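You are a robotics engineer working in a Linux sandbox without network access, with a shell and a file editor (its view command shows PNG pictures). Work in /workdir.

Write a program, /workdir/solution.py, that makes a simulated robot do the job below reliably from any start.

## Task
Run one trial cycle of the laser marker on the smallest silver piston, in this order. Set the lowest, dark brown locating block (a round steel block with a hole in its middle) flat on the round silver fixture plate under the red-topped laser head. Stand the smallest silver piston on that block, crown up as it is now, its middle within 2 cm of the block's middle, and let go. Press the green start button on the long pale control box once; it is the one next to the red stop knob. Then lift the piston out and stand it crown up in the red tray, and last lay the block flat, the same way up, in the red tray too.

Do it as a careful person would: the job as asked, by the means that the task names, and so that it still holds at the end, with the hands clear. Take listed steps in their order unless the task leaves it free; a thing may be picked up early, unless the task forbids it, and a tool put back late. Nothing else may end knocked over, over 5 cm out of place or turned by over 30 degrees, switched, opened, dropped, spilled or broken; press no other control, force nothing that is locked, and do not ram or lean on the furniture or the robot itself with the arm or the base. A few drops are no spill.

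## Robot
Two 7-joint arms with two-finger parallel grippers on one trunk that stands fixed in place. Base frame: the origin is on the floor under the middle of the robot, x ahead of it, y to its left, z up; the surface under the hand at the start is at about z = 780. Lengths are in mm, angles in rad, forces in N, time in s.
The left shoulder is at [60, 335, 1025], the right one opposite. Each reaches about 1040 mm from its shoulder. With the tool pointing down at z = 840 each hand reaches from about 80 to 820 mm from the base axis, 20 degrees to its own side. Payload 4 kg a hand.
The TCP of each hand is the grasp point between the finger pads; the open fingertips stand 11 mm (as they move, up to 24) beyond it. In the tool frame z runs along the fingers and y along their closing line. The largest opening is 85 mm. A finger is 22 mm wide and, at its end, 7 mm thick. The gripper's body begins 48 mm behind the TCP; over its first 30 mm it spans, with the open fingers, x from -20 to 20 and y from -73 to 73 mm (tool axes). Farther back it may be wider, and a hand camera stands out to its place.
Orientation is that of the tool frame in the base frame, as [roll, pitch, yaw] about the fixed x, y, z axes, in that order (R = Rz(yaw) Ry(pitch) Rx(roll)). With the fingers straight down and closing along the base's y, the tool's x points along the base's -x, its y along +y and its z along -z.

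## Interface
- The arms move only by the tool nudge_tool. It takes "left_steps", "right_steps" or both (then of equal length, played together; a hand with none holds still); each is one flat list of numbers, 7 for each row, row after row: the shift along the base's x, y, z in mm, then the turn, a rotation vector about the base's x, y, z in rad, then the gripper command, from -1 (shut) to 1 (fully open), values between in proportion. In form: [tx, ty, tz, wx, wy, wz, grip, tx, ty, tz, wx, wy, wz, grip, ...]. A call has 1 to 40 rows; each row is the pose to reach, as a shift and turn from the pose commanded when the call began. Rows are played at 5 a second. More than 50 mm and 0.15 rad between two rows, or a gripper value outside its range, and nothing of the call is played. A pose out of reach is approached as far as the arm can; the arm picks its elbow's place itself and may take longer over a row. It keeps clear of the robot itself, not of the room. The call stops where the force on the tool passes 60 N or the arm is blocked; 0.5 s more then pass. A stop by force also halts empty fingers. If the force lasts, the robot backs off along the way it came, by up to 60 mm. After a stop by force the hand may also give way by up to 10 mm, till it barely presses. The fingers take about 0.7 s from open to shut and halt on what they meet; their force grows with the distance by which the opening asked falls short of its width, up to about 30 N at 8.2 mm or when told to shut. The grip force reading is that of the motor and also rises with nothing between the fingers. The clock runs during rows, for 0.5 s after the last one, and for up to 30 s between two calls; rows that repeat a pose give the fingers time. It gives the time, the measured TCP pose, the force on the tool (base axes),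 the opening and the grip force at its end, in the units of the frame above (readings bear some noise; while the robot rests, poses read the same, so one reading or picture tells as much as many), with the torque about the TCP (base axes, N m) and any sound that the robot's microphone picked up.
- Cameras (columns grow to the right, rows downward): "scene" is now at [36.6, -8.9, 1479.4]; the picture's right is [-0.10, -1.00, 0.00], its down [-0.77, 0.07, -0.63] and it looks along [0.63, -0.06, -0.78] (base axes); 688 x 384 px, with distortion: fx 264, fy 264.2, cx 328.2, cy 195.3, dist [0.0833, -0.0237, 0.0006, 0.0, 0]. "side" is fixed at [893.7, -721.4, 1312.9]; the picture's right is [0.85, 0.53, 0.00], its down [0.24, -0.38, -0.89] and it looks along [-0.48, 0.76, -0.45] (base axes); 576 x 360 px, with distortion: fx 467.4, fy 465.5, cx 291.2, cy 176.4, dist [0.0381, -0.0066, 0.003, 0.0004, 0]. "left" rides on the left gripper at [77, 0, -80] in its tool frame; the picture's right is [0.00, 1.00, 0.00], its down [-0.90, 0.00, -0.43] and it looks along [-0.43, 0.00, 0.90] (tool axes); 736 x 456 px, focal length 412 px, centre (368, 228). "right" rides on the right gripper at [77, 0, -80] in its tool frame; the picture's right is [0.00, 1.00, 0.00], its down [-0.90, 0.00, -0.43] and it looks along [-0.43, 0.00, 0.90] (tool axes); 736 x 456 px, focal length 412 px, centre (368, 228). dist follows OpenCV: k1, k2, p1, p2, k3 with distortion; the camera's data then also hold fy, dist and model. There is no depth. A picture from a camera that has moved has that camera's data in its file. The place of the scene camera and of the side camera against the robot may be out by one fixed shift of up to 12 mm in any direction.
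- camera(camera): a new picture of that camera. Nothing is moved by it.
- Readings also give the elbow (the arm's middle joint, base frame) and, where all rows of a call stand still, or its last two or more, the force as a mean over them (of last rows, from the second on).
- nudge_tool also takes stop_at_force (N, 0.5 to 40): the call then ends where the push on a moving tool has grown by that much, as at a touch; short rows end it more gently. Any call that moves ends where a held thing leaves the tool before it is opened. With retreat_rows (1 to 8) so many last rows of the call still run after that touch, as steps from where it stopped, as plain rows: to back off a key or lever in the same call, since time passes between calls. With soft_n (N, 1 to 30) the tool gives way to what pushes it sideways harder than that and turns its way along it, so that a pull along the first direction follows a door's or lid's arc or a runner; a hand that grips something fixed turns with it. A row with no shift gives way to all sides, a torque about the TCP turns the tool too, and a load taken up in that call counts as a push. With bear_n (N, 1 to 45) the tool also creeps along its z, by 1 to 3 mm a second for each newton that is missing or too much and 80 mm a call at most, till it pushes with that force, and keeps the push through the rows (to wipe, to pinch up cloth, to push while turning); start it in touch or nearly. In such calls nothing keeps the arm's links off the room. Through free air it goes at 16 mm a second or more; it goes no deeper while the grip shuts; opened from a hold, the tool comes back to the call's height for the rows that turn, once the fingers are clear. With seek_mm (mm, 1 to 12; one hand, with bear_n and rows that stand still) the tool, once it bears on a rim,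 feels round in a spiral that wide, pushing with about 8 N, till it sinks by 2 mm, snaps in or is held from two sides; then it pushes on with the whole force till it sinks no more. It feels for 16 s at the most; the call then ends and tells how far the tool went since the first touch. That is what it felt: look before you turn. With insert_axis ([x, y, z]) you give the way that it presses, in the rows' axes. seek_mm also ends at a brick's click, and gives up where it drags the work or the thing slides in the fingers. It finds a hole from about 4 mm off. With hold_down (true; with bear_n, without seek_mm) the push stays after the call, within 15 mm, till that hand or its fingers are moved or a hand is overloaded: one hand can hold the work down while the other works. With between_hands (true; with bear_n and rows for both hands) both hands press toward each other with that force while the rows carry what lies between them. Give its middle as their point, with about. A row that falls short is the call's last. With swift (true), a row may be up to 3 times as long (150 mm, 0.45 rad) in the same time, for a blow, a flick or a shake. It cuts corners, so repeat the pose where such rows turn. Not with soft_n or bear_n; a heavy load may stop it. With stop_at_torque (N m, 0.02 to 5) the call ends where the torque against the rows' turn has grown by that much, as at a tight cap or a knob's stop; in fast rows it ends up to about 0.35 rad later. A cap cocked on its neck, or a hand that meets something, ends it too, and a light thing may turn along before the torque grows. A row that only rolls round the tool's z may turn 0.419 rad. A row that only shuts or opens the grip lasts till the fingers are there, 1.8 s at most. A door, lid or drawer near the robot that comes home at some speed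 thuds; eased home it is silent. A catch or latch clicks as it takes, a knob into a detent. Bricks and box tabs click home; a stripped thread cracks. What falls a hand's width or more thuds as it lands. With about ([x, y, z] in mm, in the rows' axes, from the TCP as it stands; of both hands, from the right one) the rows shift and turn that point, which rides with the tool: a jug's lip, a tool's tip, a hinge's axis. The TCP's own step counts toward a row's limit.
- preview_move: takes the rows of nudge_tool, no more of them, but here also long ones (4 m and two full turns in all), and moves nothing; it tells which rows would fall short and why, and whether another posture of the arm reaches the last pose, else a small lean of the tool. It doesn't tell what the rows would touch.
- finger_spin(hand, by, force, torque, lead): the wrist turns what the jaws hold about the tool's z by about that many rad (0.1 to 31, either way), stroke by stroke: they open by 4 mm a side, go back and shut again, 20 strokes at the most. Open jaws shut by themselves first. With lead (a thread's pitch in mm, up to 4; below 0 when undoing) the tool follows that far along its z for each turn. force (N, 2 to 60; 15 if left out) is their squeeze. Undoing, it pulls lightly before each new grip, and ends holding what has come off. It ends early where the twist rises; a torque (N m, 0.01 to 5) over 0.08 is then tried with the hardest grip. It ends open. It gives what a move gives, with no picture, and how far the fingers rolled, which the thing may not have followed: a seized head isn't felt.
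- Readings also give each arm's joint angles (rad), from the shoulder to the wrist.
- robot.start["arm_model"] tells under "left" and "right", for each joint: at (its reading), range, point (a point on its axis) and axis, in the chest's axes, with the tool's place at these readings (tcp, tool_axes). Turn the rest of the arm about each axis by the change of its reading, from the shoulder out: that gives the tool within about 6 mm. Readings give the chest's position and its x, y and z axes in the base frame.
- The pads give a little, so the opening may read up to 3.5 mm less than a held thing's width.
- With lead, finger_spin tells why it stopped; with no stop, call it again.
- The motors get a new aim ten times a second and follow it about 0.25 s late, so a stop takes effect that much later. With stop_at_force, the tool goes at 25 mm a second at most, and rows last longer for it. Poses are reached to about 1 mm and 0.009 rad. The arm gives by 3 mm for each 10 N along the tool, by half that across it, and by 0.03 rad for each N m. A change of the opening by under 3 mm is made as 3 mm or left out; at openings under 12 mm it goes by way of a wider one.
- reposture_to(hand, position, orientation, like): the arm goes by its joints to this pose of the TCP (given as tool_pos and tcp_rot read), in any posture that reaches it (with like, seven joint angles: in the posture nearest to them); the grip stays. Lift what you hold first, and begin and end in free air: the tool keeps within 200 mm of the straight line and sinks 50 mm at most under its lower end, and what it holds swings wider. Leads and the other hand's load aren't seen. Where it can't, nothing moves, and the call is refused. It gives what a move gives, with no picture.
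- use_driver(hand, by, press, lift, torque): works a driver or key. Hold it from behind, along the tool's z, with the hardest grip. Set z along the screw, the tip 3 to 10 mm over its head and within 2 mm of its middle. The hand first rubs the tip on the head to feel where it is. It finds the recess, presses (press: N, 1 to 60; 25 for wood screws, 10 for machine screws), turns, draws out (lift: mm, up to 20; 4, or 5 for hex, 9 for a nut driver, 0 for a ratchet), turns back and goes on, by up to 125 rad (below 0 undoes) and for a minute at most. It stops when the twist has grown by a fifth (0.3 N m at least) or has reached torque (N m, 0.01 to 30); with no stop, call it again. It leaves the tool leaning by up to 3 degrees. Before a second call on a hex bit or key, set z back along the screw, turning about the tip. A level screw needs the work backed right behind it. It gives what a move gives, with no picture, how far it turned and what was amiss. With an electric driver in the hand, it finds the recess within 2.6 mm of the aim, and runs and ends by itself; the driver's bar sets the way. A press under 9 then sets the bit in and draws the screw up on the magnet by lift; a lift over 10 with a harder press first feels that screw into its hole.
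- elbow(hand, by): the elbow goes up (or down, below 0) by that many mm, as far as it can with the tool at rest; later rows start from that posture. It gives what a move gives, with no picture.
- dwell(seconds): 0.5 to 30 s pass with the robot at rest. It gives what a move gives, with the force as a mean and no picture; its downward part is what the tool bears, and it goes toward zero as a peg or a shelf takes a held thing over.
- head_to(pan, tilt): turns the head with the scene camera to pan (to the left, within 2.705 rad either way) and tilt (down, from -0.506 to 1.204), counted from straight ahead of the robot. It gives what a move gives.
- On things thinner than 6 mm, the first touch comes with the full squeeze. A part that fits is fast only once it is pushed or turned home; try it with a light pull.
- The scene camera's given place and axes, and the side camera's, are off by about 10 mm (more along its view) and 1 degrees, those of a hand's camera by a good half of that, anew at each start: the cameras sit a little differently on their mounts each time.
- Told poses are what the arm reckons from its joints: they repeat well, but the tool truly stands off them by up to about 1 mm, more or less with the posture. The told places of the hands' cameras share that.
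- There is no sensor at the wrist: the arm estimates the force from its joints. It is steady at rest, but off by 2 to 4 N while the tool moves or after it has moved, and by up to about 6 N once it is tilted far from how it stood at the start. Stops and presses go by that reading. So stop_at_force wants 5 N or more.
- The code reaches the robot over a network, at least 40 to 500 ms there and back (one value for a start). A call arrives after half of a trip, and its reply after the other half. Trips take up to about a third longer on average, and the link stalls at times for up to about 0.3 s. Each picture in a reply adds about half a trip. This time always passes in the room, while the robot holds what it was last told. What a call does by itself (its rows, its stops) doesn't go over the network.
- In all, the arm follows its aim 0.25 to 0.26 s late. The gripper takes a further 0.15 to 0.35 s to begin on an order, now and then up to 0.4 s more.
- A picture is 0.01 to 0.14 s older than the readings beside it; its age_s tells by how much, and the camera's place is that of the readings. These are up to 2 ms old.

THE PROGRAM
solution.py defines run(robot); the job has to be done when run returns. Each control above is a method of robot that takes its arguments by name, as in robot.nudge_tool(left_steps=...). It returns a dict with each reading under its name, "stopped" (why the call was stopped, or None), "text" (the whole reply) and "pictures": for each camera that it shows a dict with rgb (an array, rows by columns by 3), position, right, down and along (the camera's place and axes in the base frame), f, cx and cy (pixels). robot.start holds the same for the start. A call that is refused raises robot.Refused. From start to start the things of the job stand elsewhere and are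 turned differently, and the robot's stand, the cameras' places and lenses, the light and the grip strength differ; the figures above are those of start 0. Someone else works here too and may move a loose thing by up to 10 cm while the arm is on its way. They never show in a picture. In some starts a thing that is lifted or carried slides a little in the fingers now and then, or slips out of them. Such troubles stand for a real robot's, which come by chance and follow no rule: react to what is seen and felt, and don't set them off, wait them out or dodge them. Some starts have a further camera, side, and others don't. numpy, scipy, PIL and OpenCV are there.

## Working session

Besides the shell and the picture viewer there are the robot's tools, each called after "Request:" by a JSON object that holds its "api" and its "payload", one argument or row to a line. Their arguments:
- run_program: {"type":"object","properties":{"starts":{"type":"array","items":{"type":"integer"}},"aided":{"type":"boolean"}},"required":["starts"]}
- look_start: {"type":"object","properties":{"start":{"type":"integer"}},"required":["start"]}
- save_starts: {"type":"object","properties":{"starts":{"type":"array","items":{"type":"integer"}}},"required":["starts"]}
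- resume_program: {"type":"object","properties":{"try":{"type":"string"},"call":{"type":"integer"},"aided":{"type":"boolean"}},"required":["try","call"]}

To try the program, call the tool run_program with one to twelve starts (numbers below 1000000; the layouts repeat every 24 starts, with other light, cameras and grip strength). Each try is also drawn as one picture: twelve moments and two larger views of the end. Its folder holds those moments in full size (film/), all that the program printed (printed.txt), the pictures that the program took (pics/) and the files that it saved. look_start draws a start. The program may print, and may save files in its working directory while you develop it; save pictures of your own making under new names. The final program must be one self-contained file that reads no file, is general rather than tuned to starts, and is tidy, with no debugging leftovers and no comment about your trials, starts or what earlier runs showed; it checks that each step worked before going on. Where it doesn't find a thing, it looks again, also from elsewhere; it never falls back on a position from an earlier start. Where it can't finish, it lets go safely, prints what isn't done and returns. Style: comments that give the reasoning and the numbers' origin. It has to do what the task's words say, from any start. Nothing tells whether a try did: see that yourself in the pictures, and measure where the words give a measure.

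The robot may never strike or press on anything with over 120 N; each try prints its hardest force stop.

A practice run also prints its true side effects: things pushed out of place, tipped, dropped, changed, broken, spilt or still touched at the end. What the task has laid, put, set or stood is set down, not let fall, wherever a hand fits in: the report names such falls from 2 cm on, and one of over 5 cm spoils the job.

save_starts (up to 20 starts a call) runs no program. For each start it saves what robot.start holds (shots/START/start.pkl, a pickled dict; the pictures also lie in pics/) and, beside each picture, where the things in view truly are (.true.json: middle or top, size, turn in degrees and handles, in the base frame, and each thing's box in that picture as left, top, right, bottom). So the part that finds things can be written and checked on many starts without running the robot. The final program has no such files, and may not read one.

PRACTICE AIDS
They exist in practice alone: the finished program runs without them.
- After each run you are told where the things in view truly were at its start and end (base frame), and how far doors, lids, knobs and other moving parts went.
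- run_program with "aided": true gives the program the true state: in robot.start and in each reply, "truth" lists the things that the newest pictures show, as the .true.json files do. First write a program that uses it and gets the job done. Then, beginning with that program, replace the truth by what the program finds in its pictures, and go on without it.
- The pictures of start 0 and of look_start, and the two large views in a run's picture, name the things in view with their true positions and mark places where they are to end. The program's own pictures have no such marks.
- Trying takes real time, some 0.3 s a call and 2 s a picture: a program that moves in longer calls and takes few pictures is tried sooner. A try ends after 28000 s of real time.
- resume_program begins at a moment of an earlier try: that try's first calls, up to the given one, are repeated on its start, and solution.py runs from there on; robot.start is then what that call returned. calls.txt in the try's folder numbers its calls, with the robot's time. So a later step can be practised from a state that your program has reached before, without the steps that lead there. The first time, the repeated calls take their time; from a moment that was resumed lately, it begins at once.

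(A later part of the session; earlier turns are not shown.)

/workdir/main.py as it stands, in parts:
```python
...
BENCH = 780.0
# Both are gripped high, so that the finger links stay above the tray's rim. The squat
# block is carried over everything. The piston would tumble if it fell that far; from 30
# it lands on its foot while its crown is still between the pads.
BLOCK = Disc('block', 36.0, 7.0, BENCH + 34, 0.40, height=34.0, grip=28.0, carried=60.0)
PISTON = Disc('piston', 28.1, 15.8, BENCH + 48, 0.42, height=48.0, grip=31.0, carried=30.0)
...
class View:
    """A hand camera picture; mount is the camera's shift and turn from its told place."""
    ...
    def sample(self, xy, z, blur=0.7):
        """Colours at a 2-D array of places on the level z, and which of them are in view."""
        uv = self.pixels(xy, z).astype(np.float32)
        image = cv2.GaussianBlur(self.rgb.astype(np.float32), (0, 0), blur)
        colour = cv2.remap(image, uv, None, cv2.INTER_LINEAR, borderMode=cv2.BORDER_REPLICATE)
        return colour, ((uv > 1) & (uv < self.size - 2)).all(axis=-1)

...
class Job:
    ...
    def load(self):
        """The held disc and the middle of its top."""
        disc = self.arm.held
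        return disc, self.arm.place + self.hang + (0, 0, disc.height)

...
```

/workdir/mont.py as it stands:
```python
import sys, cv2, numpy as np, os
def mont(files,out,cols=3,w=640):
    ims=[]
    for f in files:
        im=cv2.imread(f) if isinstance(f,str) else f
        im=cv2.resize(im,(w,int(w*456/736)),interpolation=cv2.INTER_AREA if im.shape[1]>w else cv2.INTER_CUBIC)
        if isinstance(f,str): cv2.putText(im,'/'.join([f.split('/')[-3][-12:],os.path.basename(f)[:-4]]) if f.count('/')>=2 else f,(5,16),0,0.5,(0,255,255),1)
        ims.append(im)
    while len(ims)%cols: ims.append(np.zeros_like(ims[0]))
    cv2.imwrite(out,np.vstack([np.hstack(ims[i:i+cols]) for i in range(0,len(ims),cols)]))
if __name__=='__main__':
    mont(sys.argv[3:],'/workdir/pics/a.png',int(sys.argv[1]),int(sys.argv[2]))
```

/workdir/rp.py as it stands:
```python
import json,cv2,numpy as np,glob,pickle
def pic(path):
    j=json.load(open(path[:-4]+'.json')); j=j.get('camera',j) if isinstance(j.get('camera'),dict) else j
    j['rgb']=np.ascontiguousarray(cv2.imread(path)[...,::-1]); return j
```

Request:
{"api": "run_program", "payload": {
  "starts": [101,102,103,104,105,106,107,108,109,110,111,112]
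}}

```text
start 101: the program ran to its end; ended at 374 s after 286 calls; force stops 0; side effects: none; picture: runs/014_start101/film.png
truly, at the start (base frame, mm): low dark locating block middle [467.0, 229.0, 797.0], turned -75.0 degrees; marking fixture top [741.0, 256.0, 781.0], turned -90.0 degrees; small silver piston middle [267.0, 114.0, 804.0], turned -102.0 degrees; green start button middle [538.0, -325.0, 826.0], slid to -0.0 (shut 0.0, open 2.0); reject tray top [327.0, -63.0, 784.0], turned 120.0 degrees; red reject tray middle [327.0, -63.0, 802.0], turned 120.0 degrees; dark piston middle [657.0, -87.0, 822.0], turned 28.0 degrees
truly, at the end (base frame, mm): low dark locating block middle [306.0, -26.0, 801.0], turned 179.0 degrees; marking fixture top [741.0, 256.0, 781.0], turned -90.0 degrees; small silver piston middle [346.0, -102.0, 808.0], turned -176.0 degrees; green start button middle [538.0, -325.0, 826.0], slid to -0.0 (shut 0.0, open 2.0); reject tray top [327.0, -63.0, 784.0], turned 120.0 degrees; dark piston middle [684.0, 34.0, 822.0], turned -75.0 degrees; red reject tray middle [327.0, -63.0, 802.0], turned 120.0 degrees; dark piston middle [657.0, -87.0, 822.0], turned 28.0 degrees; dark piston middle [781.0, -60.0, 822.0], turned 10.0 degrees; blue reset button middle [538.0, -581.0, 826.0], slid to -0.0 (shut 0.0, open 2.0); grade dial middle [535.0, -522.0, 834.0], turned to -45.0 degrees (shut -45.0, open 45.0)
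truly, parts that move: green start button slides from 0 (shut) to 2 (open) mm: -0 at the start, -0 to 2.5 on the way, -0 at the end; blue reset button slides from 0 (shut) to 2 (open) mm: -0 at the start, -0 to -0 on the way, -0 at the end; grade dial turns from -45 (shut) to 45 (open) degrees: -45 at the start, -45 to -45 on the way, -45 at the end; laser head slides from 0 (shut) to 60 (open) mm: -0 at the start, -0 to -0 on the way, -0 at the end; red stop knob slides from 0 (shut) to 7 (open) mm: 0 at the start, 0 to 0 on the way, 0 at the end; extractor switch turns from -40 (shut) to 40 (open) degrees: 40 at the start, 40 to 40 on the way, 40 at the end; bench scale tare button slides from 0 (shut) to 2 (open) mm: -0 at the start, -0 to -0 on the way, -0 at the end; power button slides from 0 (shut) to 2 (open) mm: -0 at the start, -0 to -0 on the way, -0 at the end
The trial cycle is done.

start 102: the program ran to its end; ended at 380 s after 277 calls; force stops 0; side effects: none; picture: runs/014_start102/film.png
truly, at the start (base frame, mm): low dark locating block middle [483.0, -167.0, 797.0], turned 95.0 degrees; marking fixture top [741.0, 256.0, 781.0], turned -90.0 degrees; small silver piston middle [361.0, 140.0, 804.0], turned 143.0 degrees; green start button middle [538.0, -325.0, 826.0], slid to -0.0 (shut 0.0, open 2.0); reject tray top [363.0, -407.0, 784.0], turned -113.0 degrees; red stop knob middle [538.0, -391.0, 852.0], slid to 0.0 (shut 0.0, open 7.0); dark piston middle [684.0, 34.0, 822.0], turned -75.0 degrees; red reject tray middle [363.0, -407.0, 802.0], turned -113.0 degrees; extractor switch middle [535.0, -458.0, 834.0], turned to 40.0 degrees (shut -40.0, open 40.0); dark piston middle [657.0, -87.0, 822.0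], turned 28.0 degrees; grade dial middle [535.0, -522.0, 834.0], turned to -45.0 degrees (shut -45.0, open 45.0)
truly, at the end (base frame, mm): low dark locating block middle [384.0, -362.0, 801.0], turned 38.0 degrees; marking fixture top [741.0, 256.0, 781.0], turned -90.0 degrees; small silver piston middle [348.0, -444.0, 808.0], turned -166.0 degrees; green start button middle [538.0, -325.0, 826.0], slid to -0.0 (shut 0.0, open 2.0); reject tray top [363.0, -407.0, 784.0], turned -113.0 degrees; dark piston middle [684.0, 34.0, 822.0], turned -75.0 degrees; dark piston middle [657.0, -87.0, 822.0], turned 28.0 degrees; dark piston middle [781.0, -60.0, 822.0], turned 10.0 degrees; blue reset button middle [538.0, -581.0, 826.0], slid to -0.0 (shut 0.0, open 2.0); grade dial middle [535.0, -522.0, 834.0], turned to -45.0 degrees (shut -45.0, open 45.0)
truly, parts that move: green start button slides from 0 (shut) to 2 (open) mm: -0 at the start, -0 to 2.5 on the way, -0 at the end; red stop knob slides from 0 (shut) to 7 (open) mm: 0 at the start, 0 to 0 on the way, 0 at the end; extractor switch turns from -40 (shut) to 40 (open) degrees: 40 at the start, 40 to 40 on the way, 40 at the end; grade dial turns from -45 (shut) to 45 (open) degrees: -45 at the start, -45 to -45 on the way, -45 at the end; blue reset button slides from 0 (shut) to 2 (open) mm: -0 at the start, -0 to -0 on the way, -0 at the end; laser head slides from 0 (shut) to 60 (open) mm: -0 at the start, -0 to -0 on the way, -0 at the end; keyboard drawer slides from 0 (shut) to 240 (open) mm: 0 at the start, 0 to 0 on the way, 0 at the end; power button slides from 0 (shut) to 2 (open) mm: -0 at the start, -0 to -0 on the way, -0 at the end
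The trial cycle is done.

start 103: the program ran to its end; ended at 351 s after 289 calls; force stops 0; side effects: none; picture: runs/014_start103/film.png
truly, at the start (base frame, mm): low dark locating block middle [424.0, -8.0, 797.0], turned -179.0 degrees; marking fixture top [741.0, 306.0, 781.0], turned -90.0 degrees; small silver piston middle [484.0, 153.0, 804.0], turned -139.0 degrees; green start button middle [538.0, -275.0, 826.0], slid to -0.0 (shut 0.0, open 2.0); reject tray top [286.0, -144.0, 784.0], turned -90.0 degrees; red stop knob middle [538.0, -341.0, 852.0], slid to 0.0 (shut 0.0, open 7.0); red reject tray middle [286.0, -144.0, 802.0], turned -90.0 degrees; dark piston middle [657.0, -37.0, 822.0], turned 28.0 degrees; extractor switch middle [535.0, -408.0, 834.0], turned to 40.0 degrees (shut -40.0, open 40.0); dark piston middle [684.0, 84.0, 822.0], turned -75.0 degrees; computer mouse middle [685.0, -300.0, 802.0], turned -78.0 degrees
truly, at the end (base frame, mm): low dark locating block middle [287.0, -100.0, 801.0], turned 148.0 degrees; marking fixture top [741.0, 306.0, 781.0], turned -90.0 degrees; small silver piston middle [287.0, -199.0, 808.0], turned -169.0 degrees; green start button middle [538.0, -275.0, 826.0], slid to -0.0 (shut 0.0, open 2.0); reject tray top [286.0, -144.0, 784.0], turned -90.0 degrees; dark piston middle [657.0, -37.0, 822.0], turned 28.0 degrees; dark piston middle [684.0, 84.0, 822.0], turned -75.0 degrees; red reject tray middle [286.0, -144.0, 802.0], turned -90.0 degrees; dark piston middle [781.0, -10.0, 822.0], turned 10.0 degrees; red stop knob middle [538.0, -341.0, 852.0], slid to 0.0 (shut 0.0, open 7.0); silver piston middle [783.0, -190.0, 821.0], turned -30.0 degrees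; route card middle [866.0, -6.0, 784.0], its own corners [[822.0, 43.0, 784.0], [840.0, -67.0, 784.0], [911.0, -56.0, 784.0], [893.0, 55.0, 784.0]], 100% lying open
truly, parts that move: green start button slides from 0 (shut) to 2 (open) mm: -0 at the start, -0 to 2.5 on the way, -0 at the end; red stop knob slides from 0 (shut) to 7 (open) mm: 0 at the start, 0 to 0 on the way, 0 at the end; extractor switch turns from -40 (shut) to 40 (open) degrees: 40 at the start, 40 to 40 on the way, 40 at the end; laser head slides from 0 (shut) to 60 (open) mm: -0 at the start, -0 to -0 on the way, -0 at the end; grade dial turns from -45 (shut) to 45 (open) degrees: -45 at the start, -45 to -45 on the way, -45 at the end; blue reset button slides from 0 (shut) to 2 (open) mm: -0 at the start, -0 to -0 on the way, -0 at the end; bench scale tare button slides from 0 (shut) to 2 (open) mm: -0 at the start, -0 to -0 on the way, -0 at the end; power button slides from 0 (shut) to 2 (open) mm: -0 at the start, -0 to -0 on the way, -0 at the end
The trial cycle is done.

start 104: the program ran to its end; ended at 333 s after 266 calls; force stops 0; side effects: none; picture: runs/014_start104/film.png
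truly, at the start (base frame, mm): low dark locating block middle [491.0, 33.0, 797.0], turned -27.0 degrees; marking fixture top [791.0, 256.0, 781.0], turned -90.0 degrees; small silver piston middle [455.0, 316.0, 804.0], turned -63.0 degrees; green start button middle [588.0, -325.0, 826.0], slid to -0.0 (shut 0.0, open 2.0); reject tray top [435.0, -185.0, 784.0], turned 149.0 degrees; red reject tray middle [435.0, -185.0, 802.0], turned 149.0 degrees
truly, at the end (base frame, mm): low dark locating block middle [391.0, -159.0, 801.0], turned -20.0 degrees; marking fixture top [791.0, 256.0, 781.0], turned -90.0 degrees; small silver piston middle [469.0, -204.0, 808.0], turned -132.0 degrees; green start button middle [588.0, -325.0, 826.0], slid to -0.0 (shut 0.0, open 2.0); reject tray top [435.0, -185.0, 784.0], turned 149.0 degrees; dark piston middle [734.0, 34.0, 822.0], turned -75.0 degrees; dark piston middle [707.0, -87.0, 822.0], turned 28.0 degrees; red reject tray middle [435.0, -185.0, 802.0], turned 149.0 degrees; dark piston middle [831.0, -60.0, 822.0], turned 10.0 degrees
truly, parts that move: green start button slides from 0 (shut) to 2 (open) mm: -0 at the start, -0 to 2.5 on the way, -0 at the end; laser head slides from 0 (shut) to 60 (open) mm: -0 at the start, -0 to -0 on the way, -0 at the end; red stop knob slides from 0 (shut) to 7 (open) mm: 0 at the start, 0 to 0 on the way, 0 at the end; extractor switch turns from -40 (shut) to 40 (open) degrees: 40 at the start, 40 to 40 on the way, 40 at the end; grade dial turns from -45 (shut) to 45 (open) degrees: -45 at the start, -45 to -45 on the way, -45 at the end; blue reset button slides from 0 (shut) to 2 (open) mm: -0 at the start, -0 to -0 on the way, -0 at the end; power button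 slides from 0 (shut) to 2 (open) mm: -0 at the start, -0 to -0 on the way, -0 at the end
The trial cycle is done.

start 105: the program ran to its end; ended at 305 s after 255 calls; force stops 0; side effects: none; picture: runs/014_start105/film.png
truly, at the start (base frame, mm): low dark locating block middle [264.0, 61.0, 797.0], turned -159.0 degrees; marking fixture top [741.0, 306.0, 781.0], turned -90.0 degrees; small silver piston middle [266.0, 230.0, 804.0], turned 157.0 degrees; green start button middle [538.0, -275.0, 826.0], slid to -0.0 (shut 0.0, open 2.0); reject tray top [388.0, -144.0, 784.0], turned 163.0 degrees; red reject tray middle [388.0, -144.0, 802.0], turned 163.0 degrees; red stop knob middle [538.0, -341.0, 852.0], slid to 0.0 (shut 0.0, open 7.0)
truly, at the end (base frame, mm): low dark locating block middle [439.0, -161.0, 801.0], turned -68.0 degrees; marking fixture top [741.0, 306.0, 781.0], turned -90.0 degrees; small silver piston middle [356.0, -134.0, 808.0], turned 157.0 degrees; green start button middle [538.0, -275.0, 826.0], slid to -0.0 (shut 0.0, open 2.0); reject tray top [388.0, -144.0, 784.0], turned 163.0 degrees; dark piston middle [657.0, -37.0, 822.0], turned 28.0 degrees; dark piston middle [684.0, 84.0, 822.0], turned -75.0 degrees; red reject tray middle [388.0, -144.0, 802.0], turned 163.0 degrees; dark piston middle [781.0, -10.0, 822.0], turned 10.0 degrees; red stop knob middle [538.0, -341.0, 852.0], slid to 0.0 (shut 0.0, open 7.0); silver piston middle [783.0, -190.0, 821.0], turned -30.0 degrees; route card middle [866.0, -6.0, 784.0], its own corners [[822.0, 44.0, 784.0], [840.0, -67.0, 784.0], [911.0, -56.0, 784.0], [893.0, 55.0, 784.0]], 100% lying open
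truly, parts that move: green start button slides from 0 (shut) to 2 (open) mm: -0 at the start, -0 to 2.5 on the way, -0 at the end; red stop knob slides from 0 (shut) to 7 (open) mm: 0 at the start, 0 to 0 on the way, 0 at the end; laser head slides from 0 (shut) to 60 (open) mm: -0 at the start, -0 to -0 on the way, -0 at the end; extractor switch turns from -40 (shut) to 40 (open) degrees: 40 at the start, 40 to 40 on the way, 40 at the end; grade dial turns from -45 (shut) to 45 (open) degrees: -45 at the start, -45 to -45 on the way, -45 at the end; blue reset button slides from 0 (shut) to 2 (open) mm: -0 at the start, -0 to -0 on the way, -0 at the end; bench scale tare button slides from 0 (shut) to 2 (open) mm: -0 at the start, -0 to -0 on the way, -0 at the end; power button slides from 0 (shut) to 2 (open) mm: -0 at the start, -0 to -0 on the way, -0 at the end
The trial cycle is done.

start 106: the program ran to its end; ended at 334 s after 254 calls; force stops 0; side effects: none; picture: runs/014_start106/film.png
truly, at the start (base frame, mm): low dark locating block middle [463.0, 228.0, 797.0], turned -27.0 degrees; marking fixture top [741.0, 356.0, 781.0], turned -90.0 degrees; small silver piston middle [312.0, 363.0, 804.0], turned 93.0 degrees; green start button middle [538.0, -225.0, 826.0], slid to -0.0 (shut 0.0, open 2.0); reject tray top [399.0, -61.0, 784.0], turned -107.0 degrees; red reject tray middle [399.0, -61.0, 802.0], turned -107.0 degrees; red stop knob middle [538.0, -291.0, 852.0], slid to 0.0 (shut 0.0, open 7.0); dark piston middle [657.0, 13.0, 822.0], turned 28.0 degrees; extractor switch middle [535.0, -358.0, 834.0], turned to 40.0 degrees (shut -40.0, open 40.0); dark piston middle [684.0, 134.0, 822.0], turned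 -75.0 degrees; computer mouse middle [685.0, -250.0, 802.0], turned -78.0 degrees; grade dial middle [535.0, -422.0, 834.0], turned to -45.0 degrees (shut -45.0, open 45.0); blue mouse mat middle [725.0, -207.0, 781.0], turned -78.0 degrees
truly, at the end (base frame, mm): low dark locating block middle [417.0, -10.0, 801.0], turned -84.0 degrees; marking fixture top [741.0, 356.0, 781.0], turned -90.0 degrees; small silver piston middle [388.0, -95.0, 808.0], turned 141.0 degrees; green start button middle [538.0, -225.0, 826.0], slid to -0.0 (shut 0.0, open 2.0); reject tray top [399.0, -61.0, 784.0], turned -107.0 degrees; dark piston middle [657.0, 13.0, 822.0], turned 28.0 degrees; red reject tray middle [399.0, -61.0, 802.0], turned -107.0 degrees; dark piston middle [684.0, 134.0, 822.0], turned -75.0 degrees; dark piston middle [781.0, 40.0, 822.0], turned 10.0 degrees; red stop knob middle [538.0, -291.0, 852.0], slid to 0.0 (shut 0.0, open 7.0); silver piston middle [783.0, -140.0, 821.0], turned -30.0 degrees; computer mouse middle [685.0, -250.0, 802.0], turned -78.0 degrees; blue mouse mat middle [725.0, -207.0, 781.0], turned -78.0 degrees; big silver piston middle [857.0, -69.0, 828.0], turned -123.0 degrees; route card middle [867.0, 44.0, 784.0], its own corners [[822.0, 93.0, 784.0], [840.0, -17.0, 784.0], [911.0, -6.0, 784.0], [893.0, 105.0, 784.0]], 100% lying open; extractor switch middle [535.0, -358.0, 834.0], turned to 40.0 degrees (shut -40.0, open 40.0)
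truly, parts that move: green start button slides from 0 (shut) to 2 (open) mm: -0 at the start, -0 to 2.5 on the way, -0 at the end; red stop knob slides from 0 (shut) to 7 (open) mm: 0 at the start, 0 to 0 on the way, 0 at the end; extractor switch turns from -40 (shut) to 40 (open) degrees: 40 at the start, 40 to 40 on the way, 40 at the end; grade dial turns from -45 (shut) to 45 (open) degrees: -45 at the start, -45 to -45 on the way, -45 at the end; laser head slides from 0 (shut) to 60 (open) mm: -0 at the start, -0 to -0 on the way, -0 at the end; blue reset button slides from 0 (shut) to 2 (open) mm: -0 at the start, -0 to -0 on the way, -0 at the end; bench scale tare button slides from 0 (shut) to 2 (open) mm: -0 at the start, -0 to -0 on the way, -0 at the end
The trial cycle is done.

start 107: the program ran to its end; ended at 197 s after 104 calls; force stops 0; side effects: locator tipped; picture: runs/014_start107/film.png
truly, at the start (base frame, mm): low dark locating block middle [258.0, 169.0, 797.0], turned -7.0 degrees; marking fixture top [741.0, 306.0, 781.0], turned -90.0 degrees; small silver piston middle [370.0, 51.0, 804.0], turned 56.0 degrees; green start button middle [538.0, -275.0, 826.0], slid to -0.0 (shut 0.0, open 2.0); reject tray top [325.0, -208.0, 784.0], turned -53.0 degrees; red stop knob middle [538.0, -341.0, 852.0], slid to 0.0 (shut 0.0, open 7.0); red reject tray middle [325.0, -208.0, 802.0], turned -53.0 degrees; extractor switch middle [535.0, -408.0, 834.0], turned to 40.0 degrees (shut -40.0, open 40.0); dark piston middle [657.0, -37.0, 822.0], turned 28.0 degrees; grade dial middle [535.0, -472.0, 834.0], turned to -45.0 degrees (shut -45.0, open 45.0); dark piston middle [684.0, 84.0, 822.0], turned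 -75.0 degrees; computer mouse middle [685.0, -300.0, 802.0], turned -78.0 degrees
truly, at the end (base frame, mm): low dark locating block middle [464.0, 220.0, 816.0], turned 55.0 degrees; marking fixture top [741.0, 306.0, 781.0], turned -90.0 degrees; small silver piston middle [370.0, 51.0, 804.0], turned 56.0 degrees; green start button middle [538.0, -275.0, 826.0], slid to -0.0 (shut 0.0, open 2.0); reject tray top [325.0, -208.0, 784.0], turned -53.0 degrees; dark piston middle [657.0, -37.0, 822.0], turned 28.0 degrees; dark piston middle [684.0, 84.0, 822.0], turned -75.0 degrees; dark piston middle [781.0, -10.0, 822.0], turned 10.0 degrees; red reject tray middle [325.0, -208.0, 802.0], turned -53.0 degrees; red stop knob middle [538.0, -341.0, 852.0], slid to 0.0 (shut 0.0, open 7.0); silver piston middle [783.0, -190.0, 821.0], turned -30.0 degrees; route card middle [866.0, -6.0, 784.0], its own corners [[822.0, 43.0, 784.0], [840.0, -67.0, 784.0], [911.0, -56.0, 784.0], [893.0, 55.0, 784.0]], 100% lying open
truly, parts that move: green start button slides from 0 (shut) to 2 (open) mm: -0 at the start, -0 to -0 on the way, -0 at the end; red stop knob slides from 0 (shut) to 7 (open) mm: 0 at the start, 0 to 0 on the way, 0 at the end; extractor switch turns from -40 (shut) to 40 (open) degrees: 40 at the start, 40 to 40 on the way, 40 at the end; grade dial turns from -45 (shut) to 45 (open) degrees: -45 at the start, -45 to -45 on the way, -45 at the end; laser head slides from 0 (shut) to 60 (open) mm: -0 at the start, -0 to -0 on the way, -0 at the end; blue reset button slides from 0 (shut) to 2 (open) mm: -0 at the start, -0 to -0 on the way, -0 at the end; keyboard drawer slides from 0 (shut) to 240 (open) mm: 0 at the start, 0 to 0 on the way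, 0 at the end
Stopped: the block was not found
Not done: block to the fixture, piston to the fixture, press start, piston to the tray, block to the tray

start 108: the program ran to its end; ended at 307 s after 253 calls; force stops 0; side effects: none; picture: runs/014_start108/film.png
truly, at the start (base frame, mm): low dark locating block middle [457.0, 279.0, 797.0], turned 167.0 degrees; marking fixture top [791.0, 356.0, 781.0], turned -90.0 degrees; small silver piston middle [535.0, 400.0, 804.0], turned -36.0 degrees; green start button middle [588.0, -225.0, 826.0], slid to -0.0 (shut 0.0, open 2.0); reject tray top [390.0, -187.0, 784.0], turned 132.0 degrees; red reject tray middle [390.0, -187.0, 802.0], turned 132.0 degrees; dark piston middle [734.0, 134.0, 822.0], turned -75.0 degrees; dark piston middle [707.0, 13.0, 822.0], turned 28.0 degrees; red stop knob middle [588.0, -291.0, 852.0], slid to 0.0 (shut 0.0, open 7.0)
truly, at the end (base frame, mm): low dark locating block middle [355.0, -147.0, 801.0], turned 168.0 degrees; marking fixture top [791.0, 356.0, 781.0], turned -90.0 degrees; small silver piston middle [415.0, -214.0, 808.0], turned -175.0 degrees; green start button middle [588.0, -225.0, 826.0], slid to -0.0 (shut 0.0, open 2.0); reject tray top [390.0, -187.0, 784.0], turned 132.0 degrees; dark piston middle [707.0, 13.0, 822.0], turned 28.0 degrees; dark piston middle [734.0, 134.0, 822.0], turned -75.0 degrees; red reject tray middle [390.0, -187.0, 802.0], turned 132.0 degrees; dark piston middle [831.0, 40.0, 822.0], turned 10.0 degrees; red stop knob middle [588.0, -291.0, 852.0], slid to 0.0 (shut 0.0, open 7.0); silver piston middle [833.0, -140.0, 821.0], turned -30.0 degrees; computer mouse middle [735.0, -250.0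, 802.0], turned -78.0 degrees; blue mouse mat middle [775.0, -207.0, 781.0], turned -78.0 degrees
truly, parts that move: green start button slides from 0 (shut) to 2 (open) mm: -0 at the start, -0 to 2.5 on the way, -0 at the end; red stop knob slides from 0 (shut) to 7 (open) mm: 0 at the start, 0 to 0 on the way, 0 at the end; laser head slides from 0 (shut) to 60 (open) mm: -0 at the start, -0 to -0 on the way, -0 at the end; extractor switch turns from -40 (shut) to 40 (open) degrees: 40 at the start, 40 to 40 on the way, 40 at the end; grade dial turns from -45 (shut) to 45 (open) degrees: -45 at the start, -45 to -45 on the way, -45 at the end; blue reset button slides from 0 (shut) to 2 (open) mm: -0 at the start, -0 to -0 on the way, -0 at the end; bench scale tare button slides from 0 (shut) to 2 (open) mm: -0 at the start, -0 to -0 on the way, -0 at the end; power button slides from 0 (shut) to 2 (open) mm: -0 at the start, -0 to -0 on the way, -0 at the end
The trial cycle is done.

start 109: the program ran to its end; ended at 383 s after 303 calls; force stops 0; side effects: none; picture: runs/014_start109/film.png
truly, at the start (base frame, mm): low dark locating block middle [524.0, 220.0, 797.0], turned -54.0 degrees; marking fixture top [791.0, 306.0, 781.0], turned -90.0 degrees; small silver piston middle [316.0, 143.0, 804.0], turned 147.0 degrees; green start button middle [588.0, -275.0, 826.0], slid to -0.0 (shut 0.0, open 2.0); reject tray top [367.0, -230.0, 784.0], turned -57.0 degrees; red reject tray middle [367.0, -230.0, 802.0], turned -57.0 degrees; red stop knob middle [588.0, -341.0, 852.0], slid to 0.0 (shut 0.0, open 7.0); extractor switch middle [585.0, -408.0, 834.0], turned to 40.0 degrees (shut -40.0, open 40.0); dark piston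 middle [707.0, -37.0, 822.0], turned 28.0 degrees
truly, at the end (base frame, mm): low dark locating block middle [341.0, -189.0, 801.0], turned -96.0 degrees; marking fixture top [791.0, 306.0, 781.0], turned -90.0 degrees; small silver piston middle [389.0, -265.0, 808.0], turned 74.0 degrees; green start button middle [588.0, -275.0, 826.0], slid to -0.0 (shut 0.0, open 2.0); reject tray top [367.0, -230.0, 784.0], turned -57.0 degrees; dark piston middle [707.0, -37.0, 822.0], turned 28.0 degrees; dark piston middle [734.0, 84.0, 822.0], turned -75.0 degrees; red reject tray middle [367.0, -230.0, 802.0], turned -57.0 degrees; dark piston middle [831.0, -10.0, 822.0], turned 10.0 degrees; red stop knob middle [588.0, -341.0, 852.0], slid to 0.0 (shut 0.0, open 7.0)
truly, parts that move: green start button slides from 0 (shut) to 2 (open) mm: -0 at the start, -0 to 2.5 on the way, -0 at the end; red stop knob slides from 0 (shut) to 7 (open) mm: 0 at the start, 0 to 0 on the way, 0 at the end; extractor switch turns from -40 (shut) to 40 (open) degrees: 40 at the start, 40 to 40 on the way, 40 at the end; laser head slides from 0 (shut) to 60 (open) mm: -0 at the start, -0 to -0 on the way, -0 at the end; grade dial turns from -45 (shut) to 45 (open) degrees: -45 at the start, -45 to -45 on the way, -45 at the end; blue reset button slides from 0 (shut) to 2 (open) mm: -0 at the start, -0 to -0 on the way, -0 at the end; bench scale tare button slides from 0 (shut) to 2 (open) mm: -0 at the start, -0 to -0 on the way, -0 at the end; keyboard drawer slides from 0 (shut) to 240 (open) mm: 0 at the start, 0 to 0 on the way, 0 at the end
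The trial cycle is done.

start 110: the program ran to its end; ended at 326 s after 258 calls; force stops 0; side effects: none; picture: runs/014_start110/film.png
truly, at the start (base frame, mm): low dark locating block middle [489.0, -89.0, 797.0], turned -155.0 degrees; marking fixture top [741.0, 306.0, 781.0], turned -90.0 degrees; small silver piston middle [281.0, 164.0, 804.0], turned -128.0 degrees; green start button middle [538.0, -275.0, 826.0], slid to -0.0 (shut 0.0, open 2.0); reject tray top [313.0, -302.0, 784.0], turned 145.0 degrees; red stop knob middle [538.0, -341.0, 852.0], slid to 0.0 (shut 0.0, open 7.0); red reject tray middle [313.0, -302.0, 802.0], turned 145.0 degrees; extractor switch middle [535.0, -408.0, 834.0], turned to 40.0 degrees (shut -40.0, open 40.0); dark piston middle [657.0, -37.0, 822.0], turned 28.0 degrees; grade dial middle [535.0, -472.0, 834.0], turned to -45.0 degrees (shut -45.0, open 45.0); computer mouse middle [685.0, -300.0, 802.0], turned -78.0 degrees
truly, at the end (base frame, mm): low dark locating block middle [268.0, -273.0, 801.0], turned -149.0 degrees; marking fixture top [741.0, 306.0, 781.0], turned -90.0 degrees; small silver piston middle [340.0, -323.0, 808.0], turned -131.0 degrees; green start button middle [538.0, -275.0, 826.0], slid to -0.0 (shut 0.0, open 2.0); reject tray top [313.0, -302.0, 784.0], turned 145.0 degrees; dark piston middle [657.0, -37.0, 822.0], turned 28.0 degrees; dark piston middle [684.0, 84.0, 822.0], turned -75.0 degrees; dark piston middle [781.0, -10.0, 822.0], turned 10.0 degrees; red stop knob middle [538.0, -341.0, 852.0], slid to 0.0 (shut 0.0, open 7.0); silver piston middle [783.0, -190.0, 821.0], turned -30.0 degrees; route card middle [866.0, -6.0, 784.0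], its own corners [[822.0, 43.0, 784.0], [840.0, -67.0, 784.0], [911.0, -56.0, 784.0], [893.0, 55.0, 784.0]], 100% lying open; red reject tray middle [313.0, -302.0, 802.0], turned 145.0 degrees
truly, parts that move: green start button slides from 0 (shut) to 2 (open) mm: -0 at the start, -0 to 2.5 on the way, -0 at the end; red stop knob slides from 0 (shut) to 7 (open) mm: 0 at the start, 0 to 0 on the way, 0 at the end; extractor switch turns from -40 (shut) to 40 (open) degrees: 40 at the start, 40 to 40 on the way, 40 at the end; grade dial turns from -45 (shut) to 45 (open) degrees: -45 at the start, -45 to -45 on the way, -45 at the end; laser head slides from 0 (shut) to 60 (open) mm: -0 at the start, -0 to -0 on the way, -0 at the end; blue reset button slides from 0 (shut) to 2 (open) mm: -0 at the start, -0 to -0 on the way, -0 at the end; bench scale tare button slides from 0 (shut) to 2 (open) mm: -0 at the start, -0 to -0 on the way, -0 at the end; keyboard drawer slides from 0 (shut) to 240 (open) mm: 0 at the start, 0 to 0 on the way, 0 at the end
The trial cycle is done.

start 111: the program ran to its end; ended at 426 s after 311 calls; force stops 0; side effects: none; picture: runs/014_start111/film.png
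truly, at the start (base frame, mm): low dark locating block middle [482.0, -70.0, 797.0], turned -149.0 degrees; marking fixture top [741.0, 256.0, 781.0], turned -90.0 degrees; small silver piston middle [392.0, 287.0, 804.0], turned 82.0 degrees; green start button middle [538.0, -325.0, 826.0], slid to -0.0 (shut 0.0, open 2.0); reject tray top [396.0, -255.0, 784.0], turned 42.0 degrees; red reject tray middle [396.0, -255.0, 802.0], turned 42.0 degrees; red stop knob middle [538.0, -391.0, 852.0], slid to 0.0 (shut 0.0, open 7.0); extractor switch middle [535.0, -458.0, 834.0], turned to 40.0 degrees (shut -40.0, open 40.0); dark piston middle [657.0, -87.0, 822.0], turned 28.0 degrees; grade dial middle [535.0, -522.0, 834.0], turned to -45.0 degrees (shut -45.0, open 45.0); computer mouse middle [685.0, -350.0, 802.0], turned -78.0 degrees
truly, at the end (base frame, mm): low dark locating block middle [437.0, -219.0, 801.0], turned 120.0 degrees; marking fixture top [741.0, 256.0, 781.0], turned -90.0 degrees; small silver piston middle [370.0, -280.0, 808.0], turned 91.0 degrees; green start button middle [538.0, -325.0, 826.0], slid to -0.0 (shut 0.0, open 2.0); reject tray top [396.0, -255.0, 784.0], turned 42.0 degrees; dark piston middle [684.0, 34.0, 822.0], turned -75.0 degrees; dark piston middle [657.0, -87.0, 822.0], turned 28.0 degrees; dark piston middle [781.0, -60.0, 822.0], turned 10.0 degrees; red reject tray middle [396.0, -255.0, 802.0], turned 42.0 degrees; blue reset button middle [538.0, -581.0, 826.0], slid to -0.0 (shut 0.0, open 2.0); grade dial middle [535.0, -522.0, 834.0], turned to -45.0 degrees (shut -45.0, open 45.0)
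truly, parts that move: green start button slides from 0 (shut) to 2 (open) mm: -0 at the start, -0 to 2.5 on the way, -0 at the end; red stop knob slides from 0 (shut) to 7 (open) mm: 0 at the start, 0 to 0 on the way, 0 at the end; extractor switch turns from -40 (shut) to 40 (open) degrees: 40 at the start, 40 to 40 on the way, 40 at the end; grade dial turns from -45 (shut) to 45 (open) degrees: -45 at the start, -45 to -45 on the way, -45 at the end; blue reset button slides from 0 (shut) to 2 (open) mm: -0 at the start, -0 to -0 on the way, -0 at the end; laser head slides from 0 (shut) to 60 (open) mm: -0 at the start, -0 to -0 on the way, -0 at the end; bench scale tare button slides from 0 (shut) to 2 (open) mm: -0 at the start, -0 to -0 on the way, -0 at the end; keyboard drawer slides from 0 (shut) to 240 (open) mm: 0 at the start, 0 to 0 on the way, 0 at the end
The trial cycle is done.

start 112: the program ran to its end; ended at 342 s after 282 calls; force stops 0; side effects: none; picture: runs/014_start112/film.png
truly, at the start (base frame, mm): low dark locating block middle [382.0, 92.0, 797.0], turned 24.0 degrees; marking fixture top [741.0, 256.0, 781.0], turned -90.0 degrees; small silver piston middle [467.0, 328.0, 804.0], turned 129.0 degrees; green start button middle [538.0, -325.0, 826.0], slid to -0.0 (shut 0.0, open 2.0); reject tray top [272.0, -182.0, 784.0], turned 90.0 degrees; dark piston middle [657.0, -87.0, 822.0], turned 28.0 degrees; red reject tray middle [272.0, -182.0, 802.0], turned 90.0 degrees; red stop knob middle [538.0, -391.0, 852.0], slid to 0.0 (shut 0.0, open 7.0); dark piston middle [684.0, 34.0, 822.0], turned -75.0 degrees; extractor switch middle [535.0, -458.0, 834.0], turned to 40.0 degrees (shut -40.0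, open 40.0)
truly, at the end (base frame, mm): low dark locating block middle [270.0, -138.0, 801.0], turned 10.0 degrees; marking fixture top [741.0, 256.0, 781.0], turned -90.0 degrees; small silver piston middle [271.0, -237.0, 808.0], turned -30.0 degrees; green start button middle [538.0, -325.0, 826.0], slid to -0.0 (shut 0.0, open 2.0); reject tray top [272.0, -182.0, 784.0], turned 90.0 degrees; dark piston middle [684.0, 34.0, 822.0], turned -75.0 degrees; dark piston middle [657.0, -87.0, 822.0], turned 28.0 degrees; dark piston middle [781.0, -60.0, 822.0], turned 10.0 degrees; red reject tray middle [272.0, -182.0, 802.0], turned 90.0 degrees; blue reset button middle [538.0, -581.0, 826.0], slid to -0.0 (shut 0.0, open 2.0); grade dial middle [535.0, -522.0, 834.0], turned to -45.0 degrees (shut -45.0, open 45.0)
truly, parts that move: green start button slides from 0 (shut) to 2 (open) mm: -0 at the start, -0 to 2.3 on the way, -0 at the end; red stop knob slides from 0 (shut) to 7 (open) mm: 0 at the start, 0 to 0 on the way, 0 at the end; extractor switch turns from -40 (shut) to 40 (open) degrees: 40 at the start, 40 to 40 on the way, 40 at the end; blue reset button slides from 0 (shut) to 2 (open) mm: -0 at the start, -0 to -0 on the way, -0 at the end; grade dial turns from -45 (shut) to 45 (open) degrees: -45 at the start, -45 to -45 on the way, -45 at the end; laser head slides from 0 (shut) to 60 (open) mm: -0 at the start, -0 to -0 on the way, -0 at the end; bench scale tare button slides from 0 (shut) to 2 (open) mm: -0 at the start, -0 to -0 on the way, -0 at the end; power button slides from 0 (shut) to 2 (open) mm: -0 at the start, -0 to -0 on the way, -0 at the end
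The trial cycle is done.
```

```bash
cd /workdir && sed -n '38,80p' runs/014_start107/calls.txt | tr '\n' ';'; ls runs/014_start107/pics/*_left.png | sed -n '17,34p' | xargs -n1 basename | tr '\n' ' '; F=$(ls runs/014_start107/pics/*_left.png | sed -n '19,30p'); python mont.py 3 430 $F; python - <<'E'
import json,glob
for f in sorted(glob.glob('/workdir/runs/014_start107/pics/*_left.json'))[16:32]:
    j=json.load(open(f)); j=j.get('camera',j) if isinstance(j.get('camera'),dict) else j
    print(f[-14:],j['position'],j['right'])
E
```

```text
38 87.7 s nudge_tool;39 90.5 s nudge_tool;40 91.7 s reposture_to;41 95.4 s nudge_tool;42 95.7 s camera;43 97.4 s nudge_tool;44 97.7 s camera;45 99.1 s nudge_tool;46 101.4 s nudge_tool;47 101.7 s camera;48 104.0 s nudge_tool;49 106.0 s nudge_tool;50 106.3 s camera;51 107.9 s nudge_tool;52 108.2 s camera;53 109.8 s nudge_tool;54 110.1 s camera;55 111.7 s nudge_tool;56 112.0 s camera;57 113.4 s nudge_tool;58 113.7 s camera;59 115.7 s nudge_tool;60 117.9 s nudge_tool;61 118.9 s nudge_tool;62 120.1 s nudge_tool;63 122.8 s nudge_tool;64 124.0 s reposture_to;65 127.1 s nudge_tool;66 127.5 s camera;67 128.9 s nudge_tool;68 129.2 s camera;69 131.5 s nudge_tool;70 131.9 s camera;71 135.3 s nudge_tool;72 135.6 s camera;73 137.6 s nudge_tool;74 137.9 s camera;75 140.0 s nudge_tool;76 140.3 s camera;77 145.7 s nudge_tool;78 146.0 s camera;79 148.4 s nudge_tool;80 148.7 s camera;044_left.png 047_left.png 054_left.png 057_left.png 061_left.png 064_left.png 067_left.png 069_left.png 071_left.png 073_left.png 084_left.png 086_left.png 088_left.png 091_left.png 093_left.png 095_left.png 098_left.png 100_left.png /044_left.json [528.5, -260.9, 1050.6] [-0.7856, -0.6187, -0.0055]
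/047_left.json [628.2, 306.8, 1076.7] [-0.0014, -1.0, 0.0013]
/054_left.json [266.1, 185.2, 1050.6] [-0.9113, 0.4118, 0.0009]
/057_left.json [257.1, 167.9, 973.0] [-0.8664, 0.4995, 0.0029]
/061_left.json [249.5, 155.0, 918.2] [-0.872, 0.4894, -0.0039]
/064_left.json [250.6, 155.2, 979.1] [-0.8689, 0.4949, 0.0028]
/067_left.json [289.8, 170.6, 979.1] [-0.9677, 0.2521, -0.0002]
/069_left.json [329.9, 188.3, 978.2] [-1.0, -0.0009, 0.0035]
/071_left.json [369.1, 204.3, 979.0] [-0.9775, -0.2109, -0.0034]
/073_left.json [405.4, 223.0, 978.4] [-0.9126, -0.4088, -0.0011]
/084_left.json [437.8, 271.4, 1051.7] [-0.7683, -0.64, -0.0039]
/086_left.json [457.4, 246.1, 1101.5] [-0.8273, -0.5618, 0.002]
/088_left.json [410.4, 254.9, 1120.6] [-0.9996, 0.0277, 0.0022]
/091_left.json [533.4, 302.7, 1101.1] [-0.3879, -0.9217, -0.0028]
/093_left.json [600.1, 309.6, 1101.2] [-0.0052, -1.0, 0.0014]
/095_left.json [605.5, 179.4, 1090.1] [0.0036, -1.0, 0.0016]
```

View /workdir/pics/a.png

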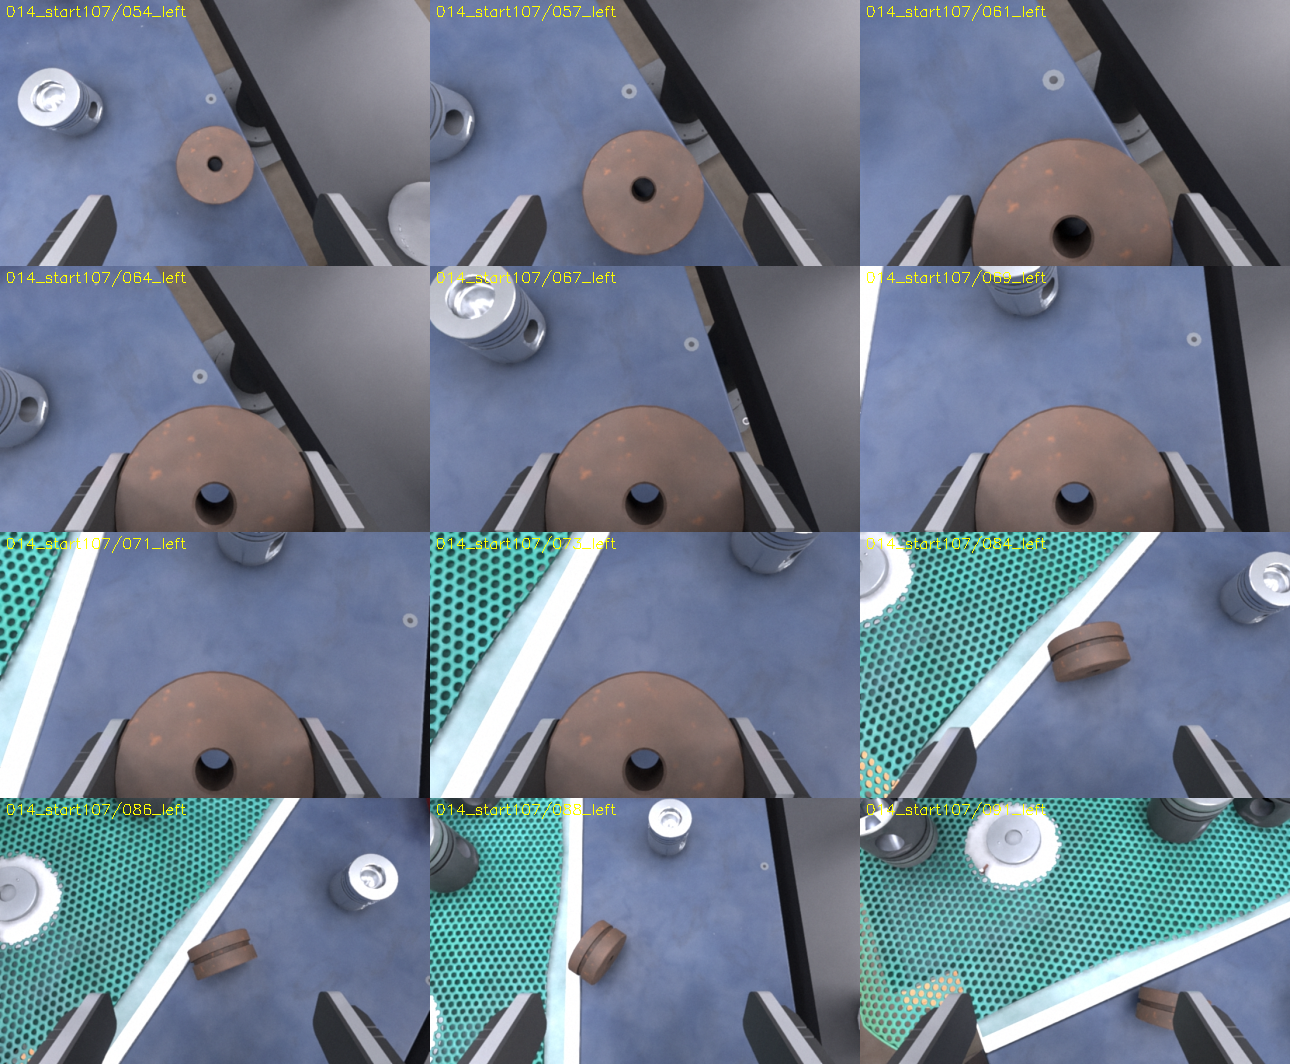

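```bash
cd /workdir && python - <<'E'
import cv2,numpy as np,main as M,glob
from rp import pic
ims=[]
for n in ('084','086','088'):
    v=M.View(pic(f'runs/014_start107/pics/{n}_left.png'),np.zeros(6))
    g=np.dstack(np.meshgrid(np.arange(400,530,.3),np.arange(285,155,-.3)))
    c,_=v.sample(g,848); ims.append(np.clip(c*1.4,0,255).astype(np.uint8)[...,::-1])
top=np.hstack(ims)
ims=[]
for f in ['runs/011_start34/pics/188_left.png','runs/011_start34/pics/186_left.png']:
    ims.append(cv2.imread(f))
a=cv2.resize(ims[0][0:160,300:470],None,fx=2.7,fy=2.7,interpolation=cv2.INTER_CUBIC)[:432]
b=cv2.resize(ims[1],(top.shape[1]-a.shape[1],432))
cv2.imwrite('pics/a.png',np.vstack([top,np.hstack([a,b])]))
E
```

```text
(no output)
```

View /workdir/pics/a.png

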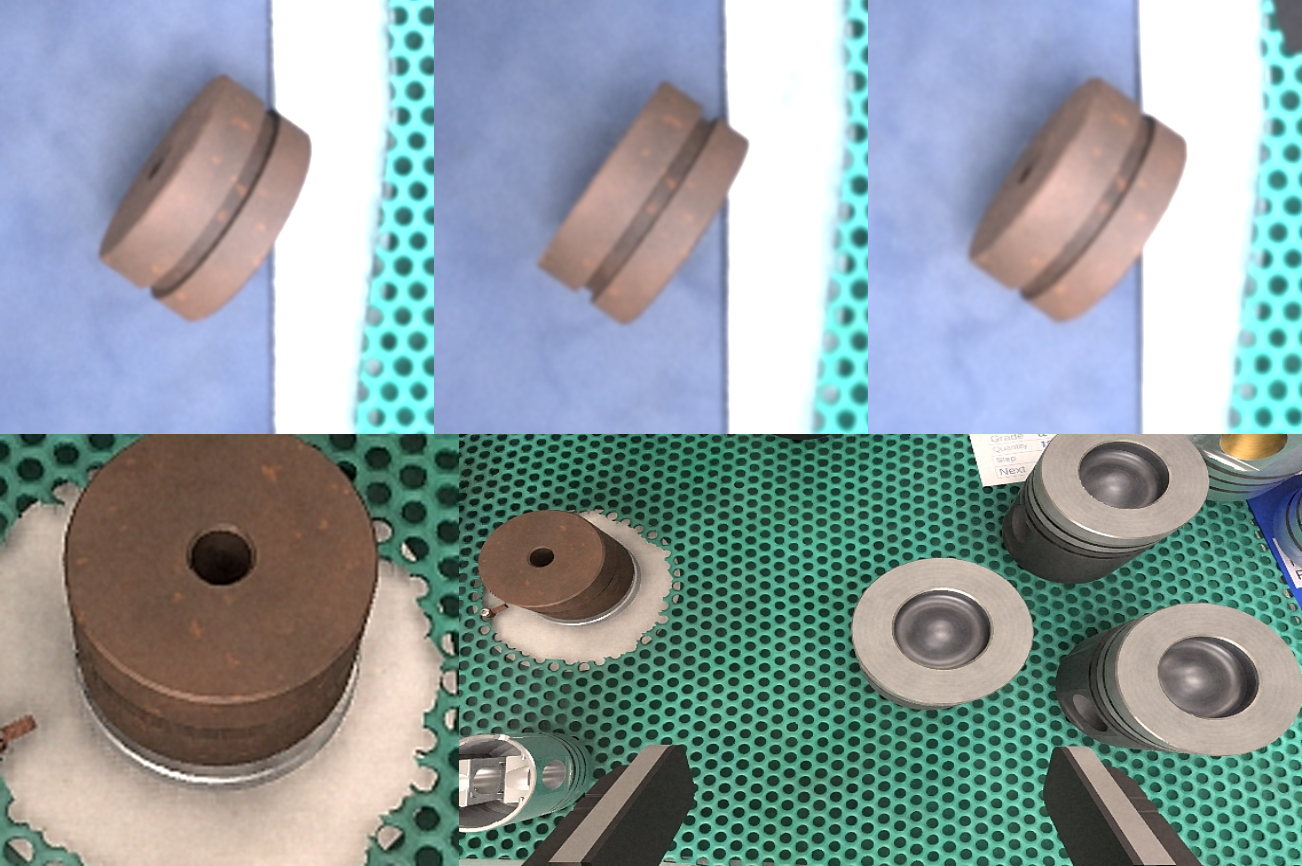

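```bash
cd /workdir && cp main.py main_v3.py && python - <<'E'
s=open('main.py').read()
def rep(a,b):
    global s
    assert s.count(a)==1,(s.count(a),a)
    s=s.replace(a,b)
rep('''# Both are gripped high, so that the finger links stay above the tray's rim. The squat
# block is carried over everything. The piston would tumble if it fell that far; from 30
# it lands on its foot while its crown is still between the pads.
''','''# Both are gripped high, so that the finger links stay above the tray's rim, and carried
# low, in case they fall. To roll onto its edge the block's middle has to be 40 up, which
# from 22 it is not. From 30 the piston lands while its crown is still between the pads.
''')
rep("grip=28.0, carried=60.0)","grip=28.0, carried=22.0)")
open('main.py','w').write(s)
E
cat main.py shim.py > solution.py
```

```text
(no output)
```

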